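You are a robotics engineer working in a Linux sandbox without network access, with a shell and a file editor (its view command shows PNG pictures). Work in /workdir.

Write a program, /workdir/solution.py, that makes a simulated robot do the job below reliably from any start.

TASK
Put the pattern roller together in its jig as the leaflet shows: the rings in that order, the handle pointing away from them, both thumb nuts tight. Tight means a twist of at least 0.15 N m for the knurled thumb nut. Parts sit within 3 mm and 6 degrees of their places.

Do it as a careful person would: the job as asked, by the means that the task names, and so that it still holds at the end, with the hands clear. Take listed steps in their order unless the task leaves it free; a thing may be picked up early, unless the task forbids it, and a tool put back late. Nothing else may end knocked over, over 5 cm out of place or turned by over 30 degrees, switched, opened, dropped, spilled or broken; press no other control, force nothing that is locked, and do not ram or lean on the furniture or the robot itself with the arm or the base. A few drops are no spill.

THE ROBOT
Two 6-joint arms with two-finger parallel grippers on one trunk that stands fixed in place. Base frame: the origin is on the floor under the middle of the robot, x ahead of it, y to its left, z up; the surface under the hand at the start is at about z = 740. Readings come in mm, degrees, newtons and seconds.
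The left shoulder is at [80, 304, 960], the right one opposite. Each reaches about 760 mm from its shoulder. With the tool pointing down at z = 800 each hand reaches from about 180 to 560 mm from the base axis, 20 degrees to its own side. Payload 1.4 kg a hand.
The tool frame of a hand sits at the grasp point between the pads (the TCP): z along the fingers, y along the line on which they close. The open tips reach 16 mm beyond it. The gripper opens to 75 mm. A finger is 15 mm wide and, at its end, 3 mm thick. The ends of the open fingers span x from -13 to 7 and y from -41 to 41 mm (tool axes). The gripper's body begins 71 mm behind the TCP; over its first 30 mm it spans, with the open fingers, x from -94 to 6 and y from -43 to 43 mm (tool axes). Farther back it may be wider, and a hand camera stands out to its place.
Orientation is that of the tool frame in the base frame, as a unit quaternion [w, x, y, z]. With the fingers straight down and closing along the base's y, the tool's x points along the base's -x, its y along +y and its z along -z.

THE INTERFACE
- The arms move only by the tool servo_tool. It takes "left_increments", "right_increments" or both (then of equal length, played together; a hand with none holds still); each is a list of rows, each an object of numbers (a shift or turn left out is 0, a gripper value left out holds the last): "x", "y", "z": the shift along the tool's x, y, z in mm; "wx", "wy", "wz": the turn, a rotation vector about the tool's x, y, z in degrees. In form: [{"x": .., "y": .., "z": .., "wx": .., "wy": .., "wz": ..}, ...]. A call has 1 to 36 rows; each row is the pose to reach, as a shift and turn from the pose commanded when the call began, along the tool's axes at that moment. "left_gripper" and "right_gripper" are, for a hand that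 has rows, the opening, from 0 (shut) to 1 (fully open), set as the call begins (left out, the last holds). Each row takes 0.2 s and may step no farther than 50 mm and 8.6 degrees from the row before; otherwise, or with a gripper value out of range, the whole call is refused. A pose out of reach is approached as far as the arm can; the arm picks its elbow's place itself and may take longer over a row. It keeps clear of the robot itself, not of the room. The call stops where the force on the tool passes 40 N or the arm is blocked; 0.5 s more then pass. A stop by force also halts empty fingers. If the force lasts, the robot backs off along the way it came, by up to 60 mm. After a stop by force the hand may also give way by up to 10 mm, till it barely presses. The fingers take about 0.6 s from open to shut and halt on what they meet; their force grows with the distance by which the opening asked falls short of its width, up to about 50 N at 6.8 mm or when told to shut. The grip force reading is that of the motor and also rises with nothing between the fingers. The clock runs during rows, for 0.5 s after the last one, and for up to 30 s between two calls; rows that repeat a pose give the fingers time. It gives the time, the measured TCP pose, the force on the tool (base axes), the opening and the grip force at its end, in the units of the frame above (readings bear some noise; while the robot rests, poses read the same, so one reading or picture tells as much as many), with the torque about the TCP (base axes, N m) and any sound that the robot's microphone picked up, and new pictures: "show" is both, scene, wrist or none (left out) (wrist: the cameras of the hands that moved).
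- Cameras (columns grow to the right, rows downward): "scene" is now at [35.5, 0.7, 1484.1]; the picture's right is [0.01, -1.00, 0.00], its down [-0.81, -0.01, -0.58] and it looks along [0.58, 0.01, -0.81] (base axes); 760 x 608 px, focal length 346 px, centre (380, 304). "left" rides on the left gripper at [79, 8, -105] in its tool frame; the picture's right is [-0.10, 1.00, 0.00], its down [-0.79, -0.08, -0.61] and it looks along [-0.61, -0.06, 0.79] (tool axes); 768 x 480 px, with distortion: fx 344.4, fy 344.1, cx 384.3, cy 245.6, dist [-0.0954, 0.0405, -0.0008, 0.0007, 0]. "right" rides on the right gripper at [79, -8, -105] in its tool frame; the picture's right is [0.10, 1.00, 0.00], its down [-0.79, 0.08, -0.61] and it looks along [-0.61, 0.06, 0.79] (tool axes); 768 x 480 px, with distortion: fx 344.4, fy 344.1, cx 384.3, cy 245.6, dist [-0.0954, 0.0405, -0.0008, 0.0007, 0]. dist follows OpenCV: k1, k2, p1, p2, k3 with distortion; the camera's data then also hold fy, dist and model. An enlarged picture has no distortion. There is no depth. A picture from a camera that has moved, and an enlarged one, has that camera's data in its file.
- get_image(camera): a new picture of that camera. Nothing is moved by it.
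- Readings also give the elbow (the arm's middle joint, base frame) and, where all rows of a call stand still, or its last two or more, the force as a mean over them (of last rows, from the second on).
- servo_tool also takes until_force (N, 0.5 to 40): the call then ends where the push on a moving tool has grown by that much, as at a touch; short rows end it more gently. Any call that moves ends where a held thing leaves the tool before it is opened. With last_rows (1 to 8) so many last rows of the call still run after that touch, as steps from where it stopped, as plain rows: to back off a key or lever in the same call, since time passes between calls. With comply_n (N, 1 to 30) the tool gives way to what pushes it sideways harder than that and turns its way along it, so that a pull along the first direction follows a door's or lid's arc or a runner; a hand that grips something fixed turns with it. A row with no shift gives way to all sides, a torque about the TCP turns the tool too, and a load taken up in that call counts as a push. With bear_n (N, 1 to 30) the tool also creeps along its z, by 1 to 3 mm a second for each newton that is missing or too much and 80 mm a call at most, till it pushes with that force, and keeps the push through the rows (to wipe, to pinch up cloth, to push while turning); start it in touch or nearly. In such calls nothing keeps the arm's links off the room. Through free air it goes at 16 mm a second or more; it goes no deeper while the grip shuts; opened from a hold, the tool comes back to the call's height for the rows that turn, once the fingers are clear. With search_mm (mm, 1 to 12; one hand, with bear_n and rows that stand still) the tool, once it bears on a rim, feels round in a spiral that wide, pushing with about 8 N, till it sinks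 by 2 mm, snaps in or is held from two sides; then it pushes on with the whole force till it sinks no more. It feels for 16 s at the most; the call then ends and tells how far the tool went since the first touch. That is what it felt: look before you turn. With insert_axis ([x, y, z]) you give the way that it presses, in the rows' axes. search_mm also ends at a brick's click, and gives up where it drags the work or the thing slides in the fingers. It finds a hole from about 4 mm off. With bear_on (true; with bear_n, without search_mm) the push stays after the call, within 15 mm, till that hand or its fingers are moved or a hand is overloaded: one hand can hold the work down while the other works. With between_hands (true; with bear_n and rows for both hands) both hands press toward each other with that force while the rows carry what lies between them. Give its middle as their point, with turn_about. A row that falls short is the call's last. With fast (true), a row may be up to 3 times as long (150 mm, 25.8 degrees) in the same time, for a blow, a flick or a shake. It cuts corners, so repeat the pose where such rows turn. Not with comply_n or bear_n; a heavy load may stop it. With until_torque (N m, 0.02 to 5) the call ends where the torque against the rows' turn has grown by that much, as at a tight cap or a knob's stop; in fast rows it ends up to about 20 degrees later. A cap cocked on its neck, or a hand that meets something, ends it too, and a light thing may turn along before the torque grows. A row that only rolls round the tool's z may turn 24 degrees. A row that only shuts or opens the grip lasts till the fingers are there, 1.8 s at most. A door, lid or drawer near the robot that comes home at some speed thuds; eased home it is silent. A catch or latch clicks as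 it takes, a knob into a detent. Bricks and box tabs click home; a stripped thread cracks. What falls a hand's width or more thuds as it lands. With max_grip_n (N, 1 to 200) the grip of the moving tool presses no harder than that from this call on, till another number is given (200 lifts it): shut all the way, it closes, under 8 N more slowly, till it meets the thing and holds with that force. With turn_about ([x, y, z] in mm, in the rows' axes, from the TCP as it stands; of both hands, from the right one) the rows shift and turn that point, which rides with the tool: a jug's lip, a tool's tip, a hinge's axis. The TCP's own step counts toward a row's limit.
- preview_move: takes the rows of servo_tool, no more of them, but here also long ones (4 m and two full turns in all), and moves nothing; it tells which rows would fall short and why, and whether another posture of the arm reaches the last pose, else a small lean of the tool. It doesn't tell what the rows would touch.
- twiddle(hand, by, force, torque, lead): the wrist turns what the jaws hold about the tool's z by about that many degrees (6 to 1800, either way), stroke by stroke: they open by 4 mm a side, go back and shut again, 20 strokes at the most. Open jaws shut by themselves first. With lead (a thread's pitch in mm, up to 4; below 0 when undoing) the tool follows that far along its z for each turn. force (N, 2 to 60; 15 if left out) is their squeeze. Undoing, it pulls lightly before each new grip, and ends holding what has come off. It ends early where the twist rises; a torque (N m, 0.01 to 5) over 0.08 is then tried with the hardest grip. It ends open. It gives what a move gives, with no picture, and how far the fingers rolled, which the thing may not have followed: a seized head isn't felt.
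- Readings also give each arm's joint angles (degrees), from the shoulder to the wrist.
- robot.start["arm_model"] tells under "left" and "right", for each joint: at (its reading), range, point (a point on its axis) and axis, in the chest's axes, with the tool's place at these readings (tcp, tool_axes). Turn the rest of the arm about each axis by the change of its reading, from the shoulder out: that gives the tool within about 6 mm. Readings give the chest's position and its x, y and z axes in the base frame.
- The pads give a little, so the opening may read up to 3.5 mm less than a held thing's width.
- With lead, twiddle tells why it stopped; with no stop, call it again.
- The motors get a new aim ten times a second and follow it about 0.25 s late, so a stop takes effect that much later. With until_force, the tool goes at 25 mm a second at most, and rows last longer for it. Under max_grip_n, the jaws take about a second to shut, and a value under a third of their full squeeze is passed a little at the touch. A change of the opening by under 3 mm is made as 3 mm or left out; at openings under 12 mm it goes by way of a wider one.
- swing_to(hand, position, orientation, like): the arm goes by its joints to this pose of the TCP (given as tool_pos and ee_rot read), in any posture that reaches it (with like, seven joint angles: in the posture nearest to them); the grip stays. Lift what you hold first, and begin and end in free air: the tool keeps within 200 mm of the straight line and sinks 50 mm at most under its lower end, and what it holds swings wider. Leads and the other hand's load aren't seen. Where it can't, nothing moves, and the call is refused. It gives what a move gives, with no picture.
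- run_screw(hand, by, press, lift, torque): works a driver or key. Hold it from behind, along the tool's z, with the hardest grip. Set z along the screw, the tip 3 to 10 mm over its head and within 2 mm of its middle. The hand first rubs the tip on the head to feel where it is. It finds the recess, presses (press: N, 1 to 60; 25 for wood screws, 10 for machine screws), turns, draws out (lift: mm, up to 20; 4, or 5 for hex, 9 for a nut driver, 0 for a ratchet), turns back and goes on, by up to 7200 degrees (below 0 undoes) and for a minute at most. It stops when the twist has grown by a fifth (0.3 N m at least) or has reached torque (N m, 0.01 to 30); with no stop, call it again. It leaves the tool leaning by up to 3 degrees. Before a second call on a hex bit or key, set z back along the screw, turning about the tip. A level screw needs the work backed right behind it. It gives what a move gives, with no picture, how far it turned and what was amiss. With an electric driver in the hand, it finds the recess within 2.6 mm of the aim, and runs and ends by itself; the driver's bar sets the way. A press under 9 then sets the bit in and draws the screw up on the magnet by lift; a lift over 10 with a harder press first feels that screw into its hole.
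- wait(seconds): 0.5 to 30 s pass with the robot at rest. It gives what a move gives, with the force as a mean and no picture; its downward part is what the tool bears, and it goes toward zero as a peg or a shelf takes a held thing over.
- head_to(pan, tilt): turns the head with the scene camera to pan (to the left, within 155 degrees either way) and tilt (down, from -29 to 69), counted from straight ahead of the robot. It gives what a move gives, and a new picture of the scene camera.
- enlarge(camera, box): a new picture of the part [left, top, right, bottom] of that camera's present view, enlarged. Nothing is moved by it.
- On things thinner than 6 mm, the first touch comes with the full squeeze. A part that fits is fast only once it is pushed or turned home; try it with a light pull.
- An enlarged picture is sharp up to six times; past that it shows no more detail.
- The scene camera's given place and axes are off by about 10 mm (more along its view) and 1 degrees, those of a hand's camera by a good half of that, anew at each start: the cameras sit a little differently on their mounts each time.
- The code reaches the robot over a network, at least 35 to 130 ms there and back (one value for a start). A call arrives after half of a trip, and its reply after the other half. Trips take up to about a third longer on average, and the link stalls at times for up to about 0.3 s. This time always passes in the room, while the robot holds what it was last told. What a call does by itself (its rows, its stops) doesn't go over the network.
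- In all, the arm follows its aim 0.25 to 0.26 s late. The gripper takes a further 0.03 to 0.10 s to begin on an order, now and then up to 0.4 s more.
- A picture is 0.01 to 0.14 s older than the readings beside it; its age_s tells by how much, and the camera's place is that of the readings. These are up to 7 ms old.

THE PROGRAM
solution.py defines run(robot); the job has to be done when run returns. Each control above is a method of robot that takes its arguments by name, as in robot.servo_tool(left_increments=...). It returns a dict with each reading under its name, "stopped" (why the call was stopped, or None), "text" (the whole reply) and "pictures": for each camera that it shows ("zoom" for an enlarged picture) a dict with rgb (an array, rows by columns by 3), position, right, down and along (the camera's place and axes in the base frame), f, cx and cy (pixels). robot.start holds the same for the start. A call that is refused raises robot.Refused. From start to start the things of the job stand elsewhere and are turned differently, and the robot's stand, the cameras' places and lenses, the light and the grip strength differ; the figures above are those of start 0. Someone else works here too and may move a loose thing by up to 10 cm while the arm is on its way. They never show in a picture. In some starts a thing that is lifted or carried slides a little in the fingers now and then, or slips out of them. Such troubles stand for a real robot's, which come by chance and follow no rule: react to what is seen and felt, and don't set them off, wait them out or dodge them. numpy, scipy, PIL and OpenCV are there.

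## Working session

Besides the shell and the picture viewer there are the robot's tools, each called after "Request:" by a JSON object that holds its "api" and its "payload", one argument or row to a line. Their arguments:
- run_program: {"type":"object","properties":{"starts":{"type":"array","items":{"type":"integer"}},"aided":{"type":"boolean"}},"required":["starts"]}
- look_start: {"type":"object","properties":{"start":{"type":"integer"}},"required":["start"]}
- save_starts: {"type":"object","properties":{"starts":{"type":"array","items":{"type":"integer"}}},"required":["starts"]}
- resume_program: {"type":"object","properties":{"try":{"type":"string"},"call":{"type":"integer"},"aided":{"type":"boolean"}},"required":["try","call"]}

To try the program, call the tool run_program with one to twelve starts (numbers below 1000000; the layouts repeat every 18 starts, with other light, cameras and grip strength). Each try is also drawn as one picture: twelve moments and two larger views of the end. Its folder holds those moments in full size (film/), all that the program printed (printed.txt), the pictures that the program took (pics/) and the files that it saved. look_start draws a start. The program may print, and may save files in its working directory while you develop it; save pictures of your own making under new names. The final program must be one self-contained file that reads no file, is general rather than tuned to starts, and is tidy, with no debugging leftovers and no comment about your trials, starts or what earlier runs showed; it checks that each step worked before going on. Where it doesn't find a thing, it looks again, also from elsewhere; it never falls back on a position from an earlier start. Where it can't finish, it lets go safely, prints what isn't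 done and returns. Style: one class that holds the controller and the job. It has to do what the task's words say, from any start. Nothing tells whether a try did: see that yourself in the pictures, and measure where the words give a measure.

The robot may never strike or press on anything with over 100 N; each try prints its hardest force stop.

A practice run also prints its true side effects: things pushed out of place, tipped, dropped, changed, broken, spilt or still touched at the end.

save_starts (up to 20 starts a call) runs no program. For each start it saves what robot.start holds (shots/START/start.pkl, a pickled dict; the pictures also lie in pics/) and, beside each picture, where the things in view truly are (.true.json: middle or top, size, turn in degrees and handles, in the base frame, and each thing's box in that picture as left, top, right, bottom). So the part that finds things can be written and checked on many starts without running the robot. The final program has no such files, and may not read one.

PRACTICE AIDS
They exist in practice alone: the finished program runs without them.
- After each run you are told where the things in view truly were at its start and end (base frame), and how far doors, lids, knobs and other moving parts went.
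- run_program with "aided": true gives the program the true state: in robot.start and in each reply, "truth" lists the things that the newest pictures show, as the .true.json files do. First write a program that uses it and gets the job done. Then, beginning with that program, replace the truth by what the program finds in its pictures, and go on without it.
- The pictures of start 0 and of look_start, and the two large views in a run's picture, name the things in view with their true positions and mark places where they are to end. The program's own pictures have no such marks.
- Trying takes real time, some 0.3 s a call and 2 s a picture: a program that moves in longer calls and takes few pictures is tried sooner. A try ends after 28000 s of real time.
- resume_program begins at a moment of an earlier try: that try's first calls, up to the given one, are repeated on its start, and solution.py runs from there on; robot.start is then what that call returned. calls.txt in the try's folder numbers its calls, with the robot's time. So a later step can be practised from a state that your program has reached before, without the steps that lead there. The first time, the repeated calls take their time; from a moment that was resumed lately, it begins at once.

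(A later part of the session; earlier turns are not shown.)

```bash
cd /workdir; cat src/f_arm.py src/g_plan.py
```

```text
    # ---------------------------------------------------------------- the arms and their errors

    @staticmethod
    def links(side, angles):
        """The frames of an arm's six joints in the base frame; side is 1 for the right arm, -1 for the left."""
        frames, signed = [EYE], (angles - (0, 0, 0, 0, 90, 0)) * (side, 1, 1, 1, side, side)
        for k, offset in enumerate([(60, -300 * side, 960), *LINKS]):
            frames.append(frames[-1] @ shift(offset) @ turn(AXES[k], signed[..., k]))
        return frames[1:]

    @staticmethod
    def solve(side, tool):
        """The joint angles that put the tool at a pose in the base frame."""
        wrist = tool[..., :3, 3] - tool[..., :3, :3] @ TOOL - (60, -300 * side, 960)
        heading = np.degrees(np.arctan2(wrist[..., 1], wrist[..., 0]))
        local = turn(2, -heading) @ tool
        pitch = np.arctan2(local[..., 0, 2], local[..., 2, 2]) % (2 * np.pi)
        out = norm(wrist[..., :2], axis=-1) - LINKS[0][0] - LINKS[3][2] * np.sin(pitch)
        up = wrist[..., 2] - LINKS[3][2] * np.cos(pitch)
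        upper, lower = norm(LINKS[1]), norm(LINKS[2])
        bend = np.arccos(np.clip((out ** 2 + up ** 2 - upper ** 2 - lower ** 2) / (2 * upper * lower), -1, 1))
        shoulder = np.arctan2(out, up) - np.arctan2(lower * np.sin(bend), upper + lower * np.cos(bend))
        elbow = bend - np.arctan2(LINKS[2][0], LINKS[2][2])
        return np.degrees(np.stack([side * np.radians(heading), shoulder, elbow, pitch - shoulder - elbow,
                                    np.pi / 2 - side * np.arcsin(local[..., 1, 2].clip(-1, 1)),
                                    side * np.arctan2(local[..., 1, 0], local[..., 1, 1])], -1))

    def loads(self, side, angles):
        """The torque of the arm's weight at each joint, in N m."""
        frames = self.links(side, angles)
        weights = [(k, kg * 9.81e-3, frames[k][..., :3, :] @ (*middle, 1)) for k, kg, middle in MASSES]
        moments = [sum(np.cross(UP, place - frame[..., :3, 3]) * weight for k, weight, place in weights if k >= joint)
                   for joint, frame in enumerate(frames)]
        torques = [(moment * frame[..., :3, axis]).sum(-1) for moment, frame, axis in zip(moments, frames, AXES)]
        return np.stack(torques, -1) * (side, 1, 1, 1, side, side)

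    def stand(self, errors):
        return nudge(errors[12:18]) @ self.base

    def forward(self, arm, angles, errors=None, loads=None):
        """Where the tool truly is, in the world, at these joint readings."""
        errors = arm.errors if errors is None else errors
        bent = angles + errors[:6] + errors[6:12] * (self.loads(arm.side, angles) if loads is None else loads)
        return self.stand(errors) @ self.links(arm.side, bent)[-1] @ shift(TOOL)

    def backward(self, arm, tool):
        """The joint readings at which the tool is at a pose in the world."""
        bent = self.solve(arm.side, inv(arm.bias @ self.stand(arm.errors)) @ tool) - arm.errors[:6]
        return bent - arm.errors[6:12] * self.loads(arm.side, bent)

    def reading(self, arm):
        pose = shift(self.state[arm.name + '_tool_pos'])
        pose[:3, :3] = Rotation.from_quat(np.roll(self.state[arm.name + '_ee_rot'], -1)).as_matrix()
        return pose

    def angles(self, arm):
        return self.solve(arm.side, self.reading(arm))

    def tool(self, arm):
        return arm.bias @ self.forward(arm, self.angles(arm))

    @staticmethod
    def mount(arm):
        return moved(arm.mount, arm.errors[18:])

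    def new_arm(self, name, side):
        arm = Record(name=name, side=side, errors=USUAL_ERRORS.copy(), bias=EYE, sights=[], fingers=None, held=None)
        arm.mount = inv(self.reading(arm)) @ self.as_view(self.robot.start['pictures'][name]).pose
        arm.size = np.array(self.robot.start['pictures'][name]['rgb'].shape[1::-1])
        arm.lens = self.as_view(self.robot.start['pictures'][name])
        return arm

    def calibrate(self, arm):
        """Fits the joints' offsets and sag, the arm's stand and the camera's mount to all that was sighted."""
        angles, cameras, weights = (np.array(column) for column in zip(*arm.sights))
        loads = self.loads(arm.side, angles)

        def misses(errors):
            mount = moved(arm.mount, errors[18:])
            miss = np.einsum('nij,nj->ni', weights, gap(cameras, self.forward(arm, angles, errors, loads) @ mount))
            return np.r_[(miss / (1 + (miss / 3) ** 2) ** .25).ravel(), arm.fingers[1] @ gap(arm.fingers[0], mount),
                         (errors - USUAL_ERRORS) / ERROR_SPREAD]

        arm.errors = least_squares(misses, arm.errors, method='lm').x

    @staticmethod
    def whitener(information, floor):
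        """The matrix that turns a pose's miss into standard deviations, for a model good to the floor."""
        return np.linalg.cholesky(inv(inv(information + 1e-6 * np.eye(6)) + np.diag(np.square(floor)))).T

    # ---------------------------------------------------------------- the hand cameras

    def fingers(self, arm, forms=FINGERS):
        half = self.state[arm.name + '_gripper_width'] / 2
        return [(form, self.tool(arm) @ shift(0, side * half, 0)) for side, form in forms.items()]

    def hand_view(self, arm, points=None):
        """A picture without distortion from the hand: all of its view, or the part that holds the points."""
        arm.lens.pose = self.tool(arm) @ self.mount(arm)
        middle, half = arm.size / 2, arm.size / 2
        if points is not None:
            pixels = self.project(arm.lens, points)[0].clip(0, arm.size)
            half = half * np.clip(((np.ptp(pixels, axis=0) + 24) / arm.size).max(), 1 / 5, 1)
            middle = np.clip((pixels.min(0) + pixels.max(0)) / 2, half, arm.size - half)
        box = [int(edge) for edge in (*(middle - half), *(middle + half))]
        return self.as_view(self.robot.enlarge(camera=arm.name, box=box)['pictures']['zoom'], arm.lens.pose)

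    def sight_fingers(self, arm):
        """Measures the camera's place on the hand from the outline of the open fingers."""
        tool, lines = self.tool(arm), self.fingers(arm, FINGER_LINES)
        view = self.hand_view(arm, carry(tool, np.array([(-20, -62, 0), (20, 62, 30), (-20, 0, -30)])))
        camera, tries = view.pose, []
        for back in range(-16, 17, 2):
            view.pose = camera @ shift(0, 0, back)
            score, slide = self.seek(view, lines, 16)
            tries.append((score, inv(slide) @ view.pose))
        view.pose = max(tries, key=lambda found: found[0])[1]
        motion, share, information = self.fit([view], lines, view.pose[:3, 3], (8, 8, 8, .5, .5, .5),
                                              reaches=(12, 8, 5, 3, 2, 2))
        if share > .6:
            axes = np.kron(np.eye(2), tool[:3, :3])
            arm.fingers = inv(motion @ tool) @ view.pose, self.whitener(information, [.1] * 3 + [.02] * 3) @ axes
            arm.errors[18:] = gap(arm.mount, arm.fingers[0])

    def take_bearings(self, arm):
        """Measures the hand's place against all that is known, and learns from it. Gives the view, or None."""
        arm.bias = EYE
        view, things = self.hand_view(arm), self.world()
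        screens = self.fingers(arm) + self.carried(arm)
        doubt = max(1.5, 12 / (1 + len(arm.sights)))
        slack = doubt * np.array([1, 1, 1, .3, .3, .3])
        if doubt > 3:
            view.pose = inv(self.align(view, things, slack, screens)) @ view.pose
        motion, share, information = self.fit([view], things, view.pose[:3, 3], slack, screens, (8, 6, 4, 3, 2, 2))
        view.pose = inv(motion) @ view.pose
        if share < .68:
            self.share=share
            return None
        arm.sights.append((self.angles(arm), view.pose, self.whitener(information, [.5] * 3 + [.12] * 3)))
        self.calibrate(arm)
        arm.bias = view.pose @ inv(self.tool(arm) @ self.mount(arm))
        self.share = share
        return view

    def loose(self, without=None):
        return [(KINDS[part.name].form, part.pose) for part in self.parts if part is not without]

    def roller(self, seated=None):
        seated = self.seated if seated is None else seated
        return [(FRAME, self.frame)] + [(KINDS[step.name].form, self.frame @ step.pose) for step in seated]

    def world(self, without=None):
        """The shapes and poses of all that stands still."""
        return [(BOARD, EYE), (FITTINGS, EYE), *self.roller(), *self.loose(without)]

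    def carried(self, arm):
        return [(KINDS[arm.held.name].form, self.tool(arm) @ arm.held.pose)] if arm.held else []

    # ---------------------------------------------------------------- keeping clear

    @staticmethod
    def stamp(maps, things, rises):
        """Height maps, one for each margin, with the things added: grown sideways by it and upward by the rise."""
        maps = maps.copy()
        for form, pose in things:
            for planes, points in zip(form.planes, form.solids):
                normal = planes[:, :3] @ pose[:3, :3].T
                corners = (carry(pose, points)[:, :2] - FLOOR_PLAN[:, 0, 0]) / CELL
                window = tuple(slice(max(0, int(low) - 22), max(0, int(high) + 22))
                               for low, high in zip(corners.min(0), corners.max(0)))
                spare = normal @ pose[:3, 3] - planes[:, 3] - np.moveaxis(FLOOR_PLAN, 0, -1)[window] @ normal[:, :2].T
                steep = np.where(abs(normal[:, 2]) < 1e-6, 1e-6, normal[:, 2])
                for plan, margin, rise in zip(maps, MARGINS, rises):
                    bound = (spare + margin * norm(normal[:, :2], axis=1) + rise * abs(steep)) / steep
                    top, bottom = bound[..., steep > 0].min(-1), bound[..., steep < 0].max(-1)
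                    plan[window] = np.where(top >= bottom, np.maximum(plan[window], top), plan[window])
        return maps

    def map_room(self):
        rises = np.maximum(MARGINS - 12, 0)
        table = (TABLE + rises[:, None, None] + 0 * FLOOR_PLAN[0]).astype(np.float32)
        self.room = self.stamp(table, [(BOARD, EYE), (FITTINGS, EYE), (BACKDROP, EYE), (TRUNK, self.base)], rises)

    def relief(self, without=None, seated=None):
        """The height maps of the room as it is, or without a loose part, or with other parts seated."""
        return self.stamp(self.room, self.roller(seated) + self.loose(without), MARGINS / 2)

    @staticmethod
    def cloud(opening, load=None):
        """Points on the hand and its load, each with how far it has to stay above things."""
        fingers = [FINGER_CRUST * (1, side, 1) + (0, side * opening / 2, 0) for side in (1, -1)]
        points = np.vstack([PALM_CRUST, *fingers])
        points = np.c_[points, np.interp(points[:, 2], (-90, 0), (6, .4))]
        if load:
            skin = carry(load.pose, KINDS[load.name].form.skin)
            points = np.vstack([points, np.c_[skin, np.full(len(skin), -1)]])
        return points.astype(np.float32)

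    @staticmethod
    def margin(points, maps):
        """For each set of points, the widest of the margins that it keeps; 0 if none."""
        row, column = (np.clip(((points[..., k] - FLOOR_PLAN[k, 0, 0]) / CELL + .5).astype(np.int32), 0,
                               maps.shape[k + 1] - 1) for k in (0, 1))
        kept, (owner, point) = np.full(len(points), MARGINS[-1]), np.nonzero(points[..., 2] < maps[-1][row, column])
        row, column, height = row[owner, point], column[owner, point], points[owner, point, 2]
        for plan, less in zip(maps[::-1], [*MARGINS[-2::-1], 0]):
            kept[owner[height < plan[row, column]]] = less
        return kept

    def leeway(self, arm, angles, cloud, maps):
        """The margins that hand, wrist and forearm keep at these joint readings."""
        tools, kept = (arm.bias @ self.forward(arm, angles)).astype(np.float32), np.zeros(len(angles))
        for k in range(0, len(tools), 100):
            points = carry(tools[k:k + 100], cloud[:, :3])
            points[..., 2] -= cloud[:, 3]
            kept[k:k + 100] = self.margin(points, maps)
        elbow, wrist, hand = ((self.base @ frame)[:, None, :3, 3] for frame in self.links(arm.side, angles)[2:5])
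        spine = np.stack([wrist, (wrist + hand) / 2, .8 * wrist + .2 * elbow, .6 * wrist + .4 * elbow], 1)
        belly = (spine + loop(-36, 26, sides=6)).reshape(len(angles), 24, 3)
        return kept * (self.margin(belly, maps) >= 12)

    def rate(self, arm, stages, cloud, maps):
        """From 0 to 1: how much play joints and hand have at the worst of the stages, for each choice of poses."""
        shape_of, stages = stages[0].shape[:-2], [tools.reshape(-1, 4, 4) for tools in stages]
        key = (stages[0][:, :3] * (100, 100, 100, 2) + .137).round().reshape(-1, 12) @ np.cos(np.arange(12.) ** 2)
        _, first, copies = np.unique(key.round(6), return_index=True, return_inverse=True)
        quality, postures = 1. * (stages[0][first, 2, 2] < .1), np.zeros((len(stages), len(first), 6))
        for angles, tools in zip(postures, stages):
            live = quality > 0
            angles[live] = self.backward(arm, tools[first[live]])
            spare = np.minimum(angles - LOWEST, HIGHEST - angles).min(1)
            quality = np.minimum(quality, np.sqrt(np.clip((spare - 2) / 22, 0, 1)))
        ease = np.ones(len(first))
        for angles in postures:
            live = quality * ease > 0
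            kept = self.leeway(arm, angles[live], cloud, maps)
            ease[live] = np.minimum(ease[live], np.interp(kept, (0, 2, 4, 7, 12), (0, .25, .6, .9, 1)))
        for name, tool in self.shunned:
            if name == arm.name:
                for tools in stages:
                    ease[norm((tools[first] - tool)[:, :3] / (.4, .4, .4, 25), axis=(1, 2)) < 1] *= .3
        return (quality * ease)[copies].reshape(shape_of)

    # ---------------------------------------------------------------- choosing grasps

    @staticmethod
    def grasps(name, pose):
        """Poses of the tool in the frame of a part that lies so, with the fingertips just clear of its support."""
        known = KINDS[name]
        up = pose[2, :3]
        upright = known.round and abs(up[2]) > .7
        up = UP * np.sign(up[2]) if upright else up
        grasps = (known.holds[:, None] @ turn(1, np.arange(0, 360, 5)) @ shift(-PAD)).reshape(-1, 4, 4)
        grasps = grasps[(grasps[:, :3, 2] @ up < -.6) & (abs(grasps[:, :3, 1] @ up) < .3)]
        heights = known.form.corners @ up
        tips = np.array([(x, side * (known.width / 2 + 8), 16) for x in (-7, 6.5) for side in (1, -1)])
        lift = max(heights.min() + 1.4, heights.max() - 26) - (carry(grasps, tips) @ up).min(1)
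        lift = np.maximum(lift, 0)
        return (shift(lift[:, None] * up) @ grasps)[upright | (lift < 7) | (name == 'plate')]

    def rate_picks(self, arm, tools, opening, maps):
        stages = [tools @ shift(0, 0, -back) for back in (0, 14, 30, STANDOFF)] + [shift(0, 0, 25) @ tools]
        return self.rate(arm, stages, self.cloud(opening), maps)

    def rate_seats(self, arm, step, grasps, maps):
        """The quality of seating a part held by each of the grasps, for each of its twin poses."""
        known, seat = KINDS[step.name], step.pose[2, 3]
        tools = (self.frame @ step.pose @ known.twins)[None] @ grasps[:, None]

        def raised(level):
            return shift(0, 0, level - seat) @ tools

        low = seat if step.name == 'handle' else max(seat, 85)
        cloud, hover = self.cloud(known.width + 8), TIP + 8 + known.half
        stages = [raised(low), raised((low + hover) / 2), raised(hover), raised(low) @ shift(0, 0, -25),
                  raised(low) @ shift(0, 0, -STANDOFF)]
        quality = self.rate(arm, stages, cloud, maps)
        if low > seat:
            quality[quality > 0] *= .7 + .3 * self.rate(arm, [raised(max(seat, 62))[quality > 0]], cloud, maps)
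        lean = np.degrees(np.arccos(-tools[..., 2, 2].clip(-1, 1))) * np.sign(tools[..., 2, 0] * -1)
        return quality * (1 - .003 * abs(lean - 22))

    def pick_options(self, part, maps):
        """The grasps for a loose part and, for each arm, their qualities and the openings they need."""
        grasps, options = self.grasps(part.name, part.pose), []
        for arm in self.arms:
            openings = KINDS[part.name].width + np.array([15, 8])
            quality = np.array([share * self.rate_picks(arm, part.pose @ grasps, opening, maps)
                                for share, opening in zip((1, .7), openings)])
            options.append((arm, quality.max(0), openings[quality.argmax(0)]))
        return grasps, options

    def plan_direct(self, part, step):
        """The best way to take a loose part straight to its seat."""
        maps, plans = self.relief(part), [Record(quality=0.)]
        grasps, options = self.pick_options(part, maps)
        for arm, quality, openings in options:
            live = np.flatnonzero(quality)
            if len(live):
                both = quality[live] * self.rate_seats(arm, step, grasps[live], maps).max(1)
                k = live[both.argmax()]
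                plans.append(Record(quality=both.max(), arm=arm, part=part, grasp=grasps[k], opening=openings[k], spot=None))
        return max(plans, key=lambda plan: plan.quality)

    def free_spots(self, name, attitude, count, maps):
        """Poses on the board, in this attitude and turned at random, that have room around them."""
        form = KINDS[name].form
        height = -carry(attitude, form.corners)[:, 2].min()
        places = self.dice.uniform((-130, -360, height), (130, 360, height), (8 * count, 3))
        spots = shift(places) @ turn(2, self.dice.uniform(0, 360, len(places))) @ attitude
        skin = carry(spots, form.skin)
        inside = (abs(skin[..., :2]) < (135, 365)).all((1, 2))
        return spots[inside & (self.margin(skin * (1, 1, 0) + 3 * UP, maps) >= 12)][:count]

    def plan_relay(self, part, step):
        """The best way to lay a loose part down elsewhere, so that it can be taken to its seat from there."""
        known = KINDS[part.name]
        now, later = self.relief(part), self.relief(part, STEPS[:step.index])
        grasps, options = self.pick_options(part, now)
        best = Record(quality=0.)
        for attitude in turn(0, [0, 90, 180, 270] if part.name == 'handle' else [0, 180]):
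            next_grasps = self.grasps(part.name, attitude)
            onward = [self.rate_seats(arm, step, next_grasps, later).max(1) for arm in self.arms]
            if not np.any(onward) or not any(((attitude @ grasps)[quality > 0, 2, 2] < -.55).any() for _, quality, _ in options):
                continue
            for spot in self.free_spots(part.name, attitude, 120, later):
                plan = Record(quality=0.)
                for arm, quality, openings in options:
                    live = self.dice.permutation(np.flatnonzero(quality > best.quality))[:60]
                    both = quality[live] * self.rate_picks(arm, spot @ grasps[live], known.width + 10, later)
                    if both.max(initial=0) > plan.quality:
                        k = live[both.argmax()]
                        plan = Record(quality=both.max(), arm=arm, part=part, grasp=grasps[k], opening=openings[k], spot=spot)
                second = 0.
                for arm, quality in zip(self.arms, onward) if plan.quality > best.quality else ():
                    live = self.dice.permutation(np.flatnonzero(quality > best.quality))[:120]
                    both = quality[live] * self.rate_picks(arm, spot @ next_grasps[live], known.width + 15, later)
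                    second = max(second, both.max(initial=0))
                plan.quality = min(plan.quality, second)
                best = max(best, plan, key=lambda plan: plan.quality)
                if best.quality > .6:
                    return best
        return best
```

```bash
cd /workdir; cat dev/lab.py dev/fake.py dev/data.py dev/t13.py dev/t17.py dev/t18.py; ls shots runs; ls shots/18 shots/18/pics
```

```text
import sys,glob,importlib,time
sys.path.insert(0,'/workdir/dev')
import numpy as np,cv2
np.set_printoptions(precision=2,suppress=True,linewidth=200)
src=''.join(open(f).read() for f in sorted(glob.glob('/workdir/src/[a-y]_*.py')))
open('/workdir/dev/core.py','w').write(src)
from core import *
import data
def draw(r,view,things,screens=(),im=None,col=(0,255,0),z=1):
    if im is None: im=cv2.resize(np.clip(view.rgb,0,255).astype(np.uint8),None,fx=z,fy=z,interpolation=cv2.INTER_CUBIC)
    p,a,w=r.outline(view,things,screens)
    for u in r.project(view,p)[0]: cv2.circle(im,tuple((((u+.5)*z-.5)*16).astype(int)),12,col,-1,cv2.LINE_AA,4)
    return im
def show(ims,cols=1,name='m'):
    h=max(i.shape[0] for i in ims);w=max(i.shape[1] for i in ims)
    W=np.zeros((h*((len(ims)+cols-1)//cols),w*cols,3),np.uint8)
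    for k,i in enumerate(ims): W[k//cols*h:k//cols*h+i.shape[0],k%cols*w:k%cols*w+i.shape[1]]=i if i.ndim==3 else i[...,None]
    cv2.imwrite(f'/workdir/pics/{name}.png',W[...,::-1])
def campose(p):
    T=np.eye(4);U,_,V=np.linalg.svd(np.array([p['right'],p['down'],p['along']]).T);T[:3,:3]=U@V;T[:3,3]=p['position'];return T
def mkview(p,pose=None): return Record(rgb=p['rgb'].astype(np.float32),f=p['f'],centre=np.array([p['cx'],p['cy']]),pose=campose(p) if pose is None else pose,cache={})
def mosaic(tiles):
    c=np.array([[p['cx'],p['cy']] for p in tiles]);centre=c.max(0);o=(centre-c).round().astype(int)
    im=np.zeros((o[:,1].max()+608,o[:,0].max()+760,3),np.float32)
    for p,(x,y) in zip(tiles,o): im[y:y+608,x:x+760]=p['rgb']
    return Record(rgb=im,f=tiles[0]['f'],centre=centre,pose=campose(tiles[0]),cache={})
from lab import *
class Fake:
    def __init__(s,start):
        s.L,s.o=data.load(start); s.start=s.L[0][1]; s.tiles=[(p,k['box']) for t,p,r,k in s.o if t=='tile']
        f=sorted(glob.glob(data.folder(start)+'/pics/*_scene.png'))[-1]
        s.whole=[r for t,r,k in s.L if t=='head_to'][0]['pictures']['scene']; s.whole['rgb']=cv2.imread(f)[...,::-1].copy()
    def enlarge(s,camera,box):
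        p,b=min(s.tiles,key=lambda t:np.abs(np.array(t[1])-box).sum()); return {'pictures':{'zoom':p}}
def scene(s):
    r=Roller.__new__(Roller); r.robot=Fake(s); r.bench=740.
    v=r.mosaic(r.as_view(r.robot.whole),np.array([[x,y,740] for x in(200,760) for y in(-560,600)]))
    B=r.find_board(v); v.pose=inv(B)@v.pose; r.base=inv(B); v.rgb*=r.white_gain(v).astype(np.float32)
    return r,v,B
def truthparts(s):
    T=data.truth(s); b=np.array([t for t in T if 'board' in t['name']][0]['centre']); b[2]=752; out=[]
    for t in T:
        k=[n for n in('teal p','yellow','pink','bush','sleeve','nut','plate','handle') if n in t['name']]
        if not k: continue
        k=k[0].split()[0]; P=shift(np.array(t['centre'])-b)@turn(2,t['yaw'])
        if k=='handle': P=P@shift(-51,0,0)
        if not any(o[0]==k and norm(o[1][:3,3]-P[:3,3])<15 for o in out): out.append((k,P,t['tilt']))
    return b,out
FORM=dict(teal=RING,yellow=RING,pink=RING,bush=BUSH,sleeve=SLEEVE,nut=NUT,plate=PLATE,handle=HANDLE)
def resid(r,v,form,P,screens=(),reach=3):
    """local points, local outward-ish offset vectors (mm)"""
    p,a,w=r.outline(v,[(form,P)],screens)
    if len(p)<3: return np.zeros((0,8))
    u,n,seen=r.across(v,p,a); off,st=r.edges(v,u,n,reach); d=r.project(v,p)[1]
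    N=unit(np.c_[n,-(n*(u-v.centre)).sum(1)/v.f]@v.pose[:3,:3].T)
    return np.c_[carry(inv(P),p),N@P[:3,:3],off*d/v.f,st*(seen>.3)]
import pickle,glob,json,numpy as np,cv2
def folder(s): return sorted(glob.glob(f'/workdir/runs/01[01]_start{s}'))[-1]
def load(s):
    f=folder(s); L=pickle.load(open(f+'/log.pkl','rb'))
    files=sorted(glob.glob(f+'/pics/*_zoom.png')); i=0; out=[]; last=None
    for tag,r,k in L:
        if 'left_tool_pos' in r: last=r
        if 'zoom' in r.get('pictures',{}):
            p=r['pictures']['zoom']; p['rgb']=cv2.imread(files[i])[...,::-1].copy(); i+=1
            out.append((tag,p,last,k))
    return L,out
def truth(s):
    L=pickle.load(open(folder(s)+'/log.pkl','rb')); seen={}
    for tag,r,k in L:
        T=r.get('truth'); T=T['things'] if isinstance(T,dict) else T or []
        for t in T: seen[(t['name'],tuple(np.round(t['centre'],-0)))]=t
    return list(seen.values())
from fake import *
import pickle,os
def prepared(s):
    r,v,B=scene(s); f=f'parts{s}.pkl'
    if not os.path.exists(f):
        screens=[(FITTINGS,EYE),(FRAME,JIG)]; parts=[]
        for name,k in KINDS.items():
            for sh,P in r.detect(v,name,k.count,screens): screens.append((k.form,P)); parts.append(Record(name=name,pose=P))
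        pickle.dump(parts,open(f,'wb'))
    r.parts=pickle.load(open(f,'rb')); r.seated=[]; r.frame=JIG; r.dice=np.random.default_rng(0); r.state=r.robot.start
    for h in('left','right'): r.robot.start['pictures'][h]['rgb']=np.zeros((480,768,3))
    r.arms=[r.new_arm('left',-1),r.new_arm('right',1)]
    return r
if __name__=='__main__':
  for s in map(int,sys.argv[1:]) if len(sys.argv)>1 else range(18,36):
    r=prepared(s); ims=[]
    for arm in r.arms:
        line=''; t0=time.time()
        for t,p,rd,k in sorted(r.robot.o,key=lambda o:not o[0].startswith('fing')):
            if not t.endswith(arm.name): continue
            r.state=rd; r.robot.enlarge=lambda **k:{'pictures':{'zoom':p}}
            if t.startswith('fing'): r.sight_fingers(arm); continue
            arm.bias=EYE; before=r.tool(arm); v=r.take_bearings(arm)
            if v is None: line+=' FAIL(%.2f)'%r.share; continue
            e=gap(before,r.tool(arm)); line+=' %.1f/%.1f(%.2f)'%(norm(e[:3]),norm(e[3:]),r.share)
            ims.append(draw(r,v,r.world(),r.fingers(arm)))
        print(s,arm.name,'%.1fs'%(time.time()-t0),line)
        if len(sys.argv)>1: print(arm.errors)
  if len(sys.argv)>1: show(ims[:6],2)
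from t13 import *
def desc(T): 
    z=T[:3,2]; y=T[:3,1]
    return 'h%4.0f l%3.0f r%3.0f'%(np.degrees(np.arctan2(-y[0],y[1])),np.degrees(np.arcsin(-T[2,0])),np.degrees(np.arcsin(y[2])))
if __name__=='__main__':
  print(len(FINGER_CRUST),len(PALM_CRUST))
  for s in map(int,sys.argv[1:]):
    r=prepared(s); r.shunned=[]; t0=time.time(); r.map_room(); print('==',s,inv(r.base)[:3,3]+[35,20,0],'%.1f'%(time.time()-t0))
    for step in STEPS:
        t0=time.time()
        plans=[r.plan_direct(p,step) for p in r.parts if p.name==step.name]; part=[p for p in r.parts if p.name==step.name][int(np.argmax([p.quality for p in plans]))]
        plan=max(plans,key=lambda p:p.quality); line='%-11s %s %.2f'%(step.name,part.pose[:3,3].round(),plan.quality)
        if plan.quality:
            q=r.rate_seats(plan.arm,step,plan.grasp[None],r.relief(part))[0]
            line+=f' {plan.arm.name} {plan.opening} {desc(part.pose@plan.grasp)} -> {desc(step.pose@KINDS[step.name].twins[q.argmax()]@plan.grasp)} {q.max():.2f}'
        if plan.quality<.3:
            pl=r.plan_relay(part,step); line+=' RELAY %.2f'%pl.quality
            if pl.quality: line+=f' {pl.arm.name} {pl.spot[:3,3].round()}'
        print(line,'%.1fs'%(time.time()-t0)); r.parts=[p for p in r.parts if p is not part]; r.seated.append(step)
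from t13 import *
def calibrated(s):
    r=prepared(s); r.views=[]
    for arm in r.arms:
        for t,p,rd,k in sorted(r.robot.o,key=lambda o:not o[0].startswith('fing')):
            if not t.endswith(arm.name): continue
            r.state=rd; r.robot.enlarge=lambda **k:{'pictures':{'zoom':p}}
            if t.startswith('fing'): r.sight_fingers(arm); continue
            r.views.append((r.take_bearings(arm),r.fingers(arm)))
    return r
if __name__=='__main__':
  ims=[]
  for s in (18,21,27):
    r,v,B=scene(s); r=calibrated(s); P=[p.pose for p in r.parts if p.name=='handle'][0]
    for w,F in [(v,[])]+sorted([x for x in r.views if x[0]],key=lambda x:norm(r.project(x[0],P[:3,3]+50*P[:3,0])[0]-[384,150]))[:2]:
        u=r.project(w,carry(P,HANDLE.corners))[0]; c=((u.min(0)+u.max(0))/2); R=int(np.ptp(u,axis=0).max()/2+12); z=500/(2*R)
        M=np.array([[z,0,250-z*c[0]],[0,z,250-z*c[1]]]); im=cv2.warpAffine(w.rgb,M,(500,500),flags=cv2.INTER_CUBIC).clip(0,255).astype(np.uint8)
        for q in r.project(w,r.outline(w,[(HANDLE,P)])[0])[0]: cv2.circle(im,tuple((M@[*q,1]).astype(int)),1,(0,255,0),-1)
        ims.append(im)
  show(ims,3)
runs:
002_start1
003_start1
004_start0
005_start0
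005_start10
005_start8
006_start10
007_start10
008_start10
009_start8
010_start18
010_start19
010_start20
010_start21
010_start22
010_start23
010_start24
010_start25
010_start26
011_start25
011_start27
011_start28
011_start29
011_start30
011_start31
011_start32
011_start33
011_start34
011_start35
012_start3

shots:
0
1
10
11
12
13
14
15
16
17
2
3
4
5
6
7
8
9ls: cannot access 'shots/18': No such file or directory
ls: cannot access 'shots/18/pics': No such file or directory
```

```bash
cd /workdir; cat dev/base.py dev/x5.py; cat dev/xlib.py | head -120
```

```text
import numpy as np
from scipy.spatial.transform import Rotation as Ro
def Rx(a):
    c,s=np.cos(np.radians(a)),np.sin(np.radians(a)); return np.array([[1,0,0],[0,c,-s],[0,s,c]])
def Ry(a):
    c,s=np.cos(np.radians(a)),np.sin(np.radians(a)); return np.array([[c,0,s],[0,1,0],[-s,0,c]])
def Rz(a):
    c,s=np.cos(np.radians(a)),np.sin(np.radians(a)); return np.array([[c,-s,0],[s,c,0],[0,0,1]])
SG={'left':-1,'right':1}
TOOL=np.array([44.3,0,166.3])
def fk(hand,q):
    s=SG[hand]
    if len(q)==7: q=[q[0],q[1],q[3],q[4],q[5],q[6]]
    A=Rz(s*q[0]); B=A@Ry(q[1]+q[2]+q[3]); R=B@Rx(s*(q[4]-90))@Rz(s*q[5])
    p=np.array([60,-s*300,960.])+A@([20,0,0]+Ry(q[1])@[0,0,264]+Ry(q[1]+q[2])@[-60,0,245])+B@[0,0,74]+R@TOOL
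    return p,R
def ik(hand,p,R):
    s=SG[hand]
    W=np.asarray(p)-R@TOOL-[60,-s*300,960]
    h=np.degrees(np.arctan2(W[1],W[0]))
    M=Rz(-h)@R
    th=np.degrees(np.arctan2(M[0,2],M[2,2]))%360; b=np.degrees(np.arcsin(-M[1,2])); c=np.degrees(np.arctan2(M[1,0],M[1,1]))
    r=np.hypot(W[0],W[1])-20-74*np.sin(np.radians(th)); z=W[2]-74*np.cos(np.radians(th))
    d=np.hypot(r,z); L1,L2=264,np.hypot(60,245)
    ce=np.clip((d*d-L1*L1-L2*L2)/(2*L1*L2),-1,1); e=np.arccos(ce)
    q2=np.degrees(np.arctan2(r,z)-np.arctan2(L2*np.sin(e),L1+L2*ce)); q4=np.degrees(e+np.arctan2(60,245))
    return np.array([s*h,q2,q4,th-q2-q4,90+s*b,s*c]),d
def orient(head,tilt): # tool pointing down, leaning so that the fingers point along heading by tilt
    return Rz(head)@Ry(180-tilt)
def quat(R):
    x,y,z,w=Ro.from_matrix(R).as_quat(); return [w,x,y,z]
def mat(q): return Ro.from_quat([q[1],q[2],q[3],q[0]]).as_matrix()
import pickle
LO=np.array([-148,-88,2,-88,2,-118]);HI=np.array([173,118,175,88,178,118])
def ok(hand,p,R,m=4):
    q,d=ik(hand,p,R)
    return d<505 and (q>LO+m).all() and (q<HI-m).all()
class B:
    def __init__(s,robot):
        s.r=robot; s.last=robot.start; s.log=[('start',robot.start,None)]
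    def call(s,name,tag='',**k):
        r=getattr(s.r,name)(**k)
        if 'left_tool_pos' in r: s.last=r
        s.log.append((tag or name,r,k)); return r
    def pose(s,h): return np.array(s.last[h+'_tool_pos']),mat(s.last[h+'_ee_rot'])
    def rows(s,h,path):
        p0,R0=s.pose(h); out=[]
        for p,R in path:
            d=R0.T@(p-p0); w=Ro.from_matrix(R0.T@R).as_rotvec(degrees=True)
            out.append(dict(zip(('x','y','z','wx','wy','wz'),map(float,[*d,*w]))))
        return out
    def move(s,h,p,R=None,step=30,hold=0,tag='',grip=None,**k):
        p0,R0=s.pose(h); p=np.array(p,float); R=R0 if R is None else R
        w=Ro.from_matrix(R0.T@R).as_rotvec(degrees=True)
        n=min(36-hold,int(max(1,np.ceil(np.linalg.norm(p-p0)/step),np.ceil(np.linalg.norm(w)/6))))
        path=[(p0+(p-p0)*t,R0@Ro.from_rotvec(w*t,degrees=True).as_matrix()) for t in np.arange(1,n+1)/n]
        path+=path[-1:]*hold
        if grip is not None: k[h+'_gripper']=grip
        return s.call('servo_tool',tag,**{h+'_increments':s.rows(h,path)},**k)
    def save(s): pickle.dump(s.log,open('log.pkl','wb'))
def run(robot):
    b=B(robot); rng=np.random.default_rng(1); out=[]
    for h,y in (('left',450),('right',-450)): b.move(h,[230,y,1020],orient(0,0))
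    for h in SG:
        s=-SG[h]
        b.move(h,[380,s*200,900],orient(0,20))
        n=0
        while n<450:
            p=np.array([rng.uniform(170,400),s*rng.uniform(-200,480),rng.choice([765,765,800,850,920])]); R=orient(s*rng.uniform(-120,90),rng.uniform(-35,50))
            if not ok(h,p,R,3): continue
            n+=1
            r=robot.preview_move(**{h+'_increments':b.rows(h,[(p,R)])})
            out.append((h,p,R,r['text']))
        b.move(h,[230,s*450,1020],orient(0,0))
    pickle.dump(out,open('prev.pkl','wb'))
import builtins
OUT=open('out.txt','w')
def P(*a): print(*a,file=OUT,flush=True)
np.set_printoptions(precision=1,suppress=True,linewidth=200)
class X(C):
    def st(s,h,tag=''):
        r=s.last;p,R=s.true(h)
        P(tag,'t%.1f'%r['time_s'],p,'F',np.array(r[h+'_wrist_force']),'T',r[h+'_ft_torque'],'w',r[h+'_gripper_width'],r[h+'_grip_force'],r['stopped'])
    def find(s,h,name,near):
        r=s.call('get_image',camera=h)
        T=r['truth']; T=T['things'] if isinstance(T,dict) else T
        c=[t for t in T if name in t['name']]
        if not c:
            r=s.call('get_image',camera='scene');T=r['truth']; T=T['things'] if isinstance(T,dict) else T
            c=[t for t in T if name in t['name']]
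        if not c: return None
        return min(c,key=lambda t:np.linalg.norm(np.array(t['centre'])-near))
    def choose(s,h,c,z0,rod,leans=(25,30,20,35,15,40,10,45,5,0)):
        def heads(p,a,zs):
            h0=np.degrees(np.arctan2(p[1]+SG[h]*300,p[0]-60))
            for d in (0,10,-10,20,-20,30,-30,40,-40,50,-50,60,-60):
                R=orient(h0+d,a)
                if all(ok(h,*s.to_read(h,np.array([p[0],p[1],z]),R),2) for z in zs): return h0+d
        for a in leans:
            h1=heads(c,a,(z0+17,930));h2=heads(rod,a,(930,870))
            if h1 is not None and h2 is not None: return a,h1,h2
    def grip(s,h,g,n=4,**k): return s.call('servo_tool',**{h+'_increments':[{}]*n,h+'_gripper':g},**k)
    def pick(s,h,c,z0,head,a,w,up=1.5,**k):
        R=orient(head,a); tip=R@[6 if a>0 else -9,0,16]
        p=np.array([c[0],c[1],z0+up])-tip
        q=s.true(h)[0]; s.go(h,[q[0],q[1],930]); s.go(h,[p[0],p[1],930],R,grip=min(1,(w+22)/75))
        s.go(h,p+[0,0,25],R); s.go(h,p+[0,0,25],R); s.zoom(h,[c[0],c[1],z0+5],3)
        s.go(h,p,R,step=8,until_force=12);s.st(h,'down')
        s.grip(h,0,**k); s.st(h,'shut'); 
        s.go(h,s.true(h)[0]+[0,0,30],R,step=15); s.st(h,'lift');s.zoom(h,s.true(h)[0],3)
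        s.go(h,[p[0],p[1],930],R)
    def over(s,h,name,T,R):
        T=np.array(T,float)
        s.go(h,[T[0],T[1],max(930,s.true(h)[0][2])],R)
        for i in range(4):
            t=s.find(h,name,s.true(h)[0]); e=T-t['centre']; P('   over',t['centre'],t['tilt'],t['yaw'],e)
            if np.abs(e).max()<.6: break
            s.go(h,s.true(h)[0]+e)
        s.zoom(h,T,3)
    def down(s,h,name,d,step=2,**k):
        r=s.go(h,s.true(h)[0]-[0,0,d],step=step,**k); s.st(h,'down %g'%d)
        t=s.find(h,name,s.true(h)[0]); P('      ',t and (t['centre'],t['tilt'],t['yaw'])); return r
    def path(s,h,poses,tag='',**k):
        return s.call('servo_tool',tag,**{h+'_increments':s.rows(h,[s.to_read(h,np.array(p,float),R) for p,R in poses])},**k)
    def extra(s):
        return [l for l in s.last['text'].split('\n') if not l.startswith(('left','right','time','chest','head'))]
def things(r):
    T=r['truth']; return T['things'] if isinstance(T,dict) else T
```

```bash
cd /workdir; cat dev/base2.py; echo ------; cat dev/x3.py; echo -----; cat dev/x4.py; echo ----; cat runs/009_start8/out.txt | cut -c1-170 | tail -70
```

```text
def rot(w): return Ro.from_rotvec(w,degrees=True).as_matrix()
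MT={'left':(np.array([78.64,7.95,-104.93]),rot([-28.41,-31.39,91.76])),'right':(np.array([80.51,-7.82,-104.5]),rot([-30.55,-27.69,81.11]))}
def grav(h,q):
    s=SG[h]
    A=Rz(s*q[0]); o1=np.array([60,-s*300,960.]); o2=o1+A@[20,0,0]; A2=A@Ry(q[1]); o3=o2+A2@[0,0,264]; A3=A2@Ry(q[2]); o4=o3+A3@[-60,0,245]
    B=A3@Ry(q[3]); o5=o4+B@[0,0,74]; C=B@Rx(s*(q[4]-90)); R=C@Rz(s*q[5])
    ax=np.array([[0,0,s],A[:,1],A[:,1],A[:,1],s*B[:,0],s*R[:,2]]); o=np.array([o1,o2,o3,o4,o5,o5])
    com=[o1,(o2+o3)/2,(o3+o4)/2,o4+B@[0,0,50],o5+C@[0,0,20],o5+R@[5,0,70]];m=[0,1.4,1.0,.45,.4,.7]
    return np.array([sum(ax[j]@np.cross(com[k]-o[j],[0,0,-9.81e-3*m[k]]) for k in range(j,6)) for j in range(6)])
class C(B):
    def __init__(s,robot,start):
        super().__init__(robot); s.cal={h:{k:np.array(v) for k,v in CAL[start,h].items()} for h in SG}
    def to_true(s,h,p,R):
        o=s.cal[h];q=ik(h,p+R@[.3,0,0],R)[0]; p,R=fk(h,q+o['off']+o['grav']*grav(h,q)); p=p-R@[.3,0,0]
        b0=np.array([60,-SG[h]*300,900.]);Rb=rot(o['base'][3:]); return b0+o['base'][:3]+Rb@(p-b0),Rb@R
    def to_read(s,h,p,R):
        a,A=np.array(p,float),R
        for i in range(5):
            t,T=s.to_true(h,a,A); a=a+p-t; A=R@T.T@A
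        return a,A
    def true(s,h): return s.to_true(h,*s.pose(h))
    def go(s,h,p,R=None,**k):
        R=s.true(h)[1] if R is None else R
        a,A=s.to_read(h,np.array(p,float),R)
        if not ok(h,a,A,0): print('   unreachable?',np.round(ik(h,a,A)[0]),ik(h,a,A)[1])
        return s.move(h,a,A,**k)
    def cam(s,h):
        p,R=s.true(h);m=s.cal[h]['mount']; return p+R@(MT[h][0]+m[:3]),R@rot(m[3:])@MT[h][1]
    def zoom(s,h,P,z=6,tag='zoom'):
        p,R=s.cam(h);q=(np.array(P)-p)@R;x=q[:2]/q[2];r2=x@x;u,v=x*(1-.0954*r2+.0405*r2*r2)*344.3+[384.3,245.6]
        w,hh=384/z,240/z;u=np.clip(u,w,768-w);v=np.clip(v,hh,480-hh)
        r=s.call('enlarge',tag,camera=h,box=[int(u-w),int(v-hh),int(u-w)+int(2*w),int(v-hh)+int(2*hh)]); r['truecam']=(p,R); return r
------
def run(robot):
    T=things(robot.start); fr=[t for t in T if 'frame' in t['name']][0]['centre']
    b=X(robot,10 if fr[1]==90 else 8)
    for h,y in (('left',450),('right',-450)): b.move(h,[230,y,1020],orient(0,0))
    T=things(b.call('get_image',camera='scene'))
    h='left'
    for x,y,hd,a in ((292,318,4,25),(292,318,4,15),(292,318,-60,25),(250,200,-20,0),(220,200,-20,-20),(330,318,0,40)):
        R=orient(hd,a); path=[b.to_read(h,np.array([x,y,z],float),R) for z in (900,840,820,800,790,780,770)]
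        r=robot.preview_move(left_increments=b.rows(h,path)); P(x,y,hd,a,list(r),r['text'])
    pl=[t for t in T if 'plate' in t['name']][0]
    h='right';a=40
    b.pick(h,pl['centre'],757,93,a,26,up=1,max_grip_n=30)
    R=orient(90,a)
    b.over(h,'plate',[fr[0],fr[1],894+4+3],R)
    for d in (4,4,4,6,6):
        t=b.find(h,'plate',b.true(h)[0]); e=np.r_[np.array(fr[:2])-t['centre'][:2],-d]
        b.go(h,b.true(h)[0]+e,step=2); b.st(h,'down'); t=b.find(h,'plate',b.true(h)[0]); P('      ',t['centre'],t['tilt'],t['yaw'],b.extra())
    b.zoom(h,b.true(h)[0],2)
    b.grip(h,40/75); t=b.find(h,'plate',b.true(h)[0]); P('  released',t)
    p=b.true(h)[0]; b.go(h,[p[0],p[1],930]); b.move(h,[230,-450,1020],orient(0,0))
    nut=max([t for t in T if 'nut' in t['name']],key=lambda t:t['centre'][1]-t['centre'][0]*.3)
    h='left'; rod=[fr[0],fr[1]+25]
    a,h1,h2=b.choose(h,nut['centre'],756,rod,(30,25,35,20,40)); P(a,h1,h2)
    b.pick(h,nut['centre'],756,h1,a,24,up=1,max_grip_n=20)
    ok_=[d for d in range(-120,90,5) if ok(h,*b.to_read(h,np.array([rod[0],rod[1],900.]),orient(d,a)),2)]; P(ok_)
    hi,lo=max(ok_),min(ok_); hi=min(hi,h2+50); lo=max(lo,h2-50)
    b.over(h,'nut',[rod[0],rod[1],894+7+3],orient(hi,a))
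    for d in (2,2,2,2):
        t=b.find(h,'nut',b.true(h)[0]); e=np.r_[np.array(rod)-t['centre'][:2],-d]
        b.go(h,b.true(h)[0]+e,step=2); b.st(h,'down'); t=b.find(h,'nut',b.true(h)[0]); P('      ',t,b.extra())
    b.zoom(h,b.true(h)[0],4)
    p,R=b.true(h); c=np.array(t['centre'],float); off=R.T@(c-p); c[:2]=rod
    for k in range(30):
        hs=np.linspace(hi,lo,int((hi-lo)/7)+2)
        b.path(h,[(c-orient(d,a)@off,orient(d,a)) for d in hs[1:]],until_torque=.25); b.st(h,'turn')
        t=b.find(h,'nut',b.true(h)[0]); P('      ',t['centre'],t['tilt'],t['yaw'],b.extra())
        if k%6==0: b.zoom(h,b.true(h)[0],4)
        b.grip(h,36/75,n=2); t=b.find(h,'nut',b.true(h)[0]); P('      open',t['centre'],t['tilt'],t['yaw'],b.extra())
        c[2]=t['centre'][2]-.5
        b.path(h,[(c-orient(d,a)@off,orient(d,a)) for d in hs[::-1][1:]])
        b.grip(h,0,n=1)
    b.grip(h,36/75,n=2)
    p=b.true(h)[0]; b.go(h,[p[0],p[1],930]); b.move(h,[230,450,1020],orient(0,0))
    P(b.call('get_image',camera='scene')['truth'])
-----
def run(robot):
    T=robot.start['truth']; T=T['things'] if isinstance(T,dict) else T
    fr=([t['centre'] for t in T if 'board' in t['name']]+[[485,-30,753]])[0]
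    b=B(robot)
    for h,y in (('left',450),('right',-450)): b.move(h,[230,y,1020],orient(0,0))
    r=b.call('head_to',pan=0,tilt=55); c=r['pictures']['scene']
    R=np.array([c['right'],c['down'],c['along']]).T
    P=(np.array([[x,y,740] for x in(200,760) for y in(-560,600)])-c['position'])@R
    uv=P[:,:2]/P[:,2:]*c['f']+[c['cx'],c['cy']]
    lo=np.maximum(uv.min(0),0).astype(int);hi=np.minimum(uv.max(0),[760,608])
    n=np.ceil((hi-lo)/[190,152]).astype(int); lo=np.clip(((lo+hi)/2-n*[95,76]).astype(int),0,[760,608]-n*[190,152])
    for j in range(n[1]):
        for i in range(n[0]): b.call('enlarge','tile',camera='scene',box=[int(lo[0]+190*i),int(lo[1]+152*j),int(lo[0]+190*i+190),int(lo[1]+152*j+152)])
    P=(np.array([fr[0]+290,fr[1],870])-c['position'])@R; u,v=P[:2]/P[2]*c['f']+[c['cx'],c['cy']]
    b.call('enlarge','leaflet',camera='scene',box=[int(u-126),int(v-101),int(u+127),int(v+101)])
    for h in SG:
        s=-SG[h]; yc=fr[1]*.5
        for k,(x,y,hd,a) in enumerate([(400,200,0,-15),(380,260,60,-10),(440,170,20,-25),(480,110,-25,25),(400,220,-110,20),(340,60,-80,35),(330,100,-50,5),(330,200,-20,30)]):
            p=np.array([x+(fr[0]-435)*.4,s*y+yc,960.]);Rr=orient(s*hd,a)
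            if not ok(h,p,Rr): p[2]=945; p[0]-=40
            b.move(h,p,Rr); b.call('enlarge','view '+h,camera=h,box=[0,0,768,480])
            if k==0: b.call('enlarge','fingers '+h,camera=h,box=[234,160,534,347])
        b.move(h,[230,s*450,1020],orient(0,0))
    for tag,r,k in b.log:
        for p in r.get('pictures',{}).values(): p['rgb']=None
    b.save()
----
      open [470.0, 65.0, 893.0] 0 35.0 []
turn t94.7 [470.6  67.9 903.7] F [-6.1  2.4 -0.2] T [0.05, -0.09, 0.06] w 21.8 19.9 None
       [471.0, 66.0, 894.0] 0 -59.0 []
      open [470.0, 65.0, 893.0] 0 -59.0 []
turn t104.6 [470.7  65.9 905.1] F [-4.9  0.   0.7] T [-0.01, -0.06, 0.09] w 21.4 18.5 None
       [471.0, 65.0, 893.0] 0 -149.0 []
      open [470.0, 65.0, 893.0] 0 -149.0 []
turn t114.6 [470.8  65.5 905.7] F [-8.   1.7  1. ] T [-0.03, -0.05, 0.1] w 21.4 16.8 None
       [471.0, 65.0, 892.0] 0 120.0 []
      open [470.0, 65.0, 892.0] 0 120.0 []
turn t124.6 [470.1  66.9 903.7] F [ 1.6 -0.7  0.3] T [0.01, 0.04, 0.05] w 21.4 18.7 None
       [471.0, 66.0, 893.0] 0 31.0 []
      open [470.0, 65.0, 892.0] 0 31.0 []
turn t134.6 [470.3  65.4 904. ] F [-7.7  1.8  0. ] T [-0.01, -0.02, 0.1] w 21.4 19.2 None
       [471.0, 65.0, 892.0] 0 -59.0 []
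      open [470.0, 65.0, 892.0] 0 -59.0 []
turn t144.6 [470.4  66.1 904.4] F [-1.2  0.4  0.2] T [0.01, -0.04, 0.07] w 21.4 19.1 None
       [470.0, 68.0, 892.0] 1 -151.0 []
      open [470.0, 65.0, 892.0] 0 -151.0 []
turn t154.6 [470.2  66.2 904.4] F [-7.7  2.1 -0.6] T [0.01, -0.05, 0.08] w 21.4 19.8 None
       [470.0, 67.0, 892.0] 1 119.0 []
      open [470.0, 65.0, 891.0] 0 119.0 []
turn t164.6 [470.8  68.4 902.6] F [ 7.  -3.7 -1.8] T [0.12, 0.0, 0.08] w 21.8 18.4 None
       [471.0, 66.0, 892.0] 0 31.0 []
      open [470.0, 65.0, 891.0] 0 31.0 []
turn t174.5 [470.2  64.8 904.1] F [ 2.4 -2.3 -0.2] T [0.08, 0.01, 0.05] w 21.4 18.6 None
       [470.0, 65.0, 891.0] 0 -61.0 []
      open [470.0, 65.0, 891.0] 0 -61.0 []
turn t184.7 [469.9  67.2 902.8] F [-4.6  1.2 -1.1] T [0.02, -0.03, 0.05] w 21.4 17.8 None
       [470.0, 66.0, 892.0] 0 -148.0 []
      open [470.0, 65.0, 891.0] 0 -148.0 []
turn t194.8 [470.   66.  902.4] F [-6.7  1.7 -0.2] T [0.07, -0.05, 0.07] w 21.4 17.8 None
       [470.0, 66.0, 891.0] 0 121.0 []
      open [470.0, 65.0, 890.0] 0 121.0 []
turn t204.8 [470.1  64.9 902.2] F [-5.7  1.9 -0.3] T [-0.03, -0.03, 0.05] w 21.4 20.0 None
       [470.0, 65.0, 890.0] 0 29.0 []
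      open [470.0, 65.0, 890.0] 0 29.0 []
turn t214.7 [470.6  65.2 902.4] F [-7.   2.2 -0.6] T [0.0, -0.04, 0.08] w 21.4 18.6 None
       [471.0, 65.0, 890.0] 0 -58.0 []
      open [470.0, 65.0, 890.0] 0 -58.0 []
turn t224.8 [469.9  65.8 902.1] F [-8.8  3.2 -0.2] T [0.08, -0.05, 0.09] w 21.8 17.4 None
       [471.0, 66.0, 890.0] 0 -150.0 []
      open [470.0, 65.0, 890.0] 0 -150.0 []
turn t234.9 [470.5  66.4 901.5] F [-7.1  2.   0.4] T [-0.06, -0.02, 0.07] w 21.4 18.7 None
       [471.0, 68.0, 890.0] 1 120.0 []
      open [470.0, 65.0, 889.0] 0 120.0 []
turn t244.9 [471.5  65.2 901. ] F [-7.9  3.2 -0.5] T [0.03, -0.05, 0.07] w 21.4 18.9 None
       [472.0, 66.0, 889.0] 1 32.0 []
      open [470.0, 65.0, 889.0] 0 32.0 []
turn t254.9 [470.   65.7 901. ] F [-6.   1.  -0.3] T [0.07, -0.05, 0.12] w 21.4 18.9 None
       [470.0, 66.0, 889.0] 0 -59.0 []
      open [470.0, 65.0, 889.0] 0 -59.0 []
turn t264.7 [470.5  64.8 901.8] F [-6.5  1.4  0.2] T [-0.03, -0.03, 0.11] w 21.4 16.0 None
       [470.0, 65.0, 889.0] 0 -151.0 []
      open [470.0, 65.0, 889.0] 0 -151.0 []
turn t274.4 [470.8  67.7 900.4] F [-7.4  1.3  0.3] T [-0.03, -0.09, 0.04] w 21.4 19.6 None
       [471.0, 67.0, 889.0] 1 122.0 []
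      open [470.0, 65.0, 888.0] 0 122.0 []
turn t284.2 [470.   67.  899.1] F [-8.4  2.6  0. ] T [-0.03, -0.04, 0.03] w 21.4 18.8 None
       [470.0, 67.0, 888.0] 1 32.0 []
      open [470.0, 65.0, 888.0] 0 32.0 []
turn t294.4 [470.9  65.  900.6] F [-6.8  1.8  1.4] T [0.01, -0.08, 0.08] w 21.4 19.5 None
       [471.0, 65.0, 888.0] 0 -61.0 []
      open [470.0, 65.0, 888.0] 0 -61.0 []
turn t306.8 [471.4  63.6 900.8] F [-1.4  0.  -0.2] T [0.0, -0.04, 0.01] w 0.0 18.0 stopped in row 15 (left hand): the held thing left the tool; the commanded pose is now 
       [470.0, 77.0, 888.0] 5 -130.0 ['stopped in row 15 (left hand): the held thing left the tool; the commanded pose is now the measured one']
      open [467.0, 65.0, 888.0] 1 -130.0 []
turn t315.8 [469.4  67.  900.1] F [-0.4  0.2  0.6] T [0.03, -0.01, -0.01] w 0.0 16.3 stopped in row 3 (left hand): the held thing left the tool; the commanded pose is now
       [456.0, 65.0, 888.0] 6 -130.0 ['stopped in row 3 (left hand): the held thing left the tool; the commanded pose is now the measured one']
      open [470.0, 65.0, 888.0] 0 -130.0 []
```

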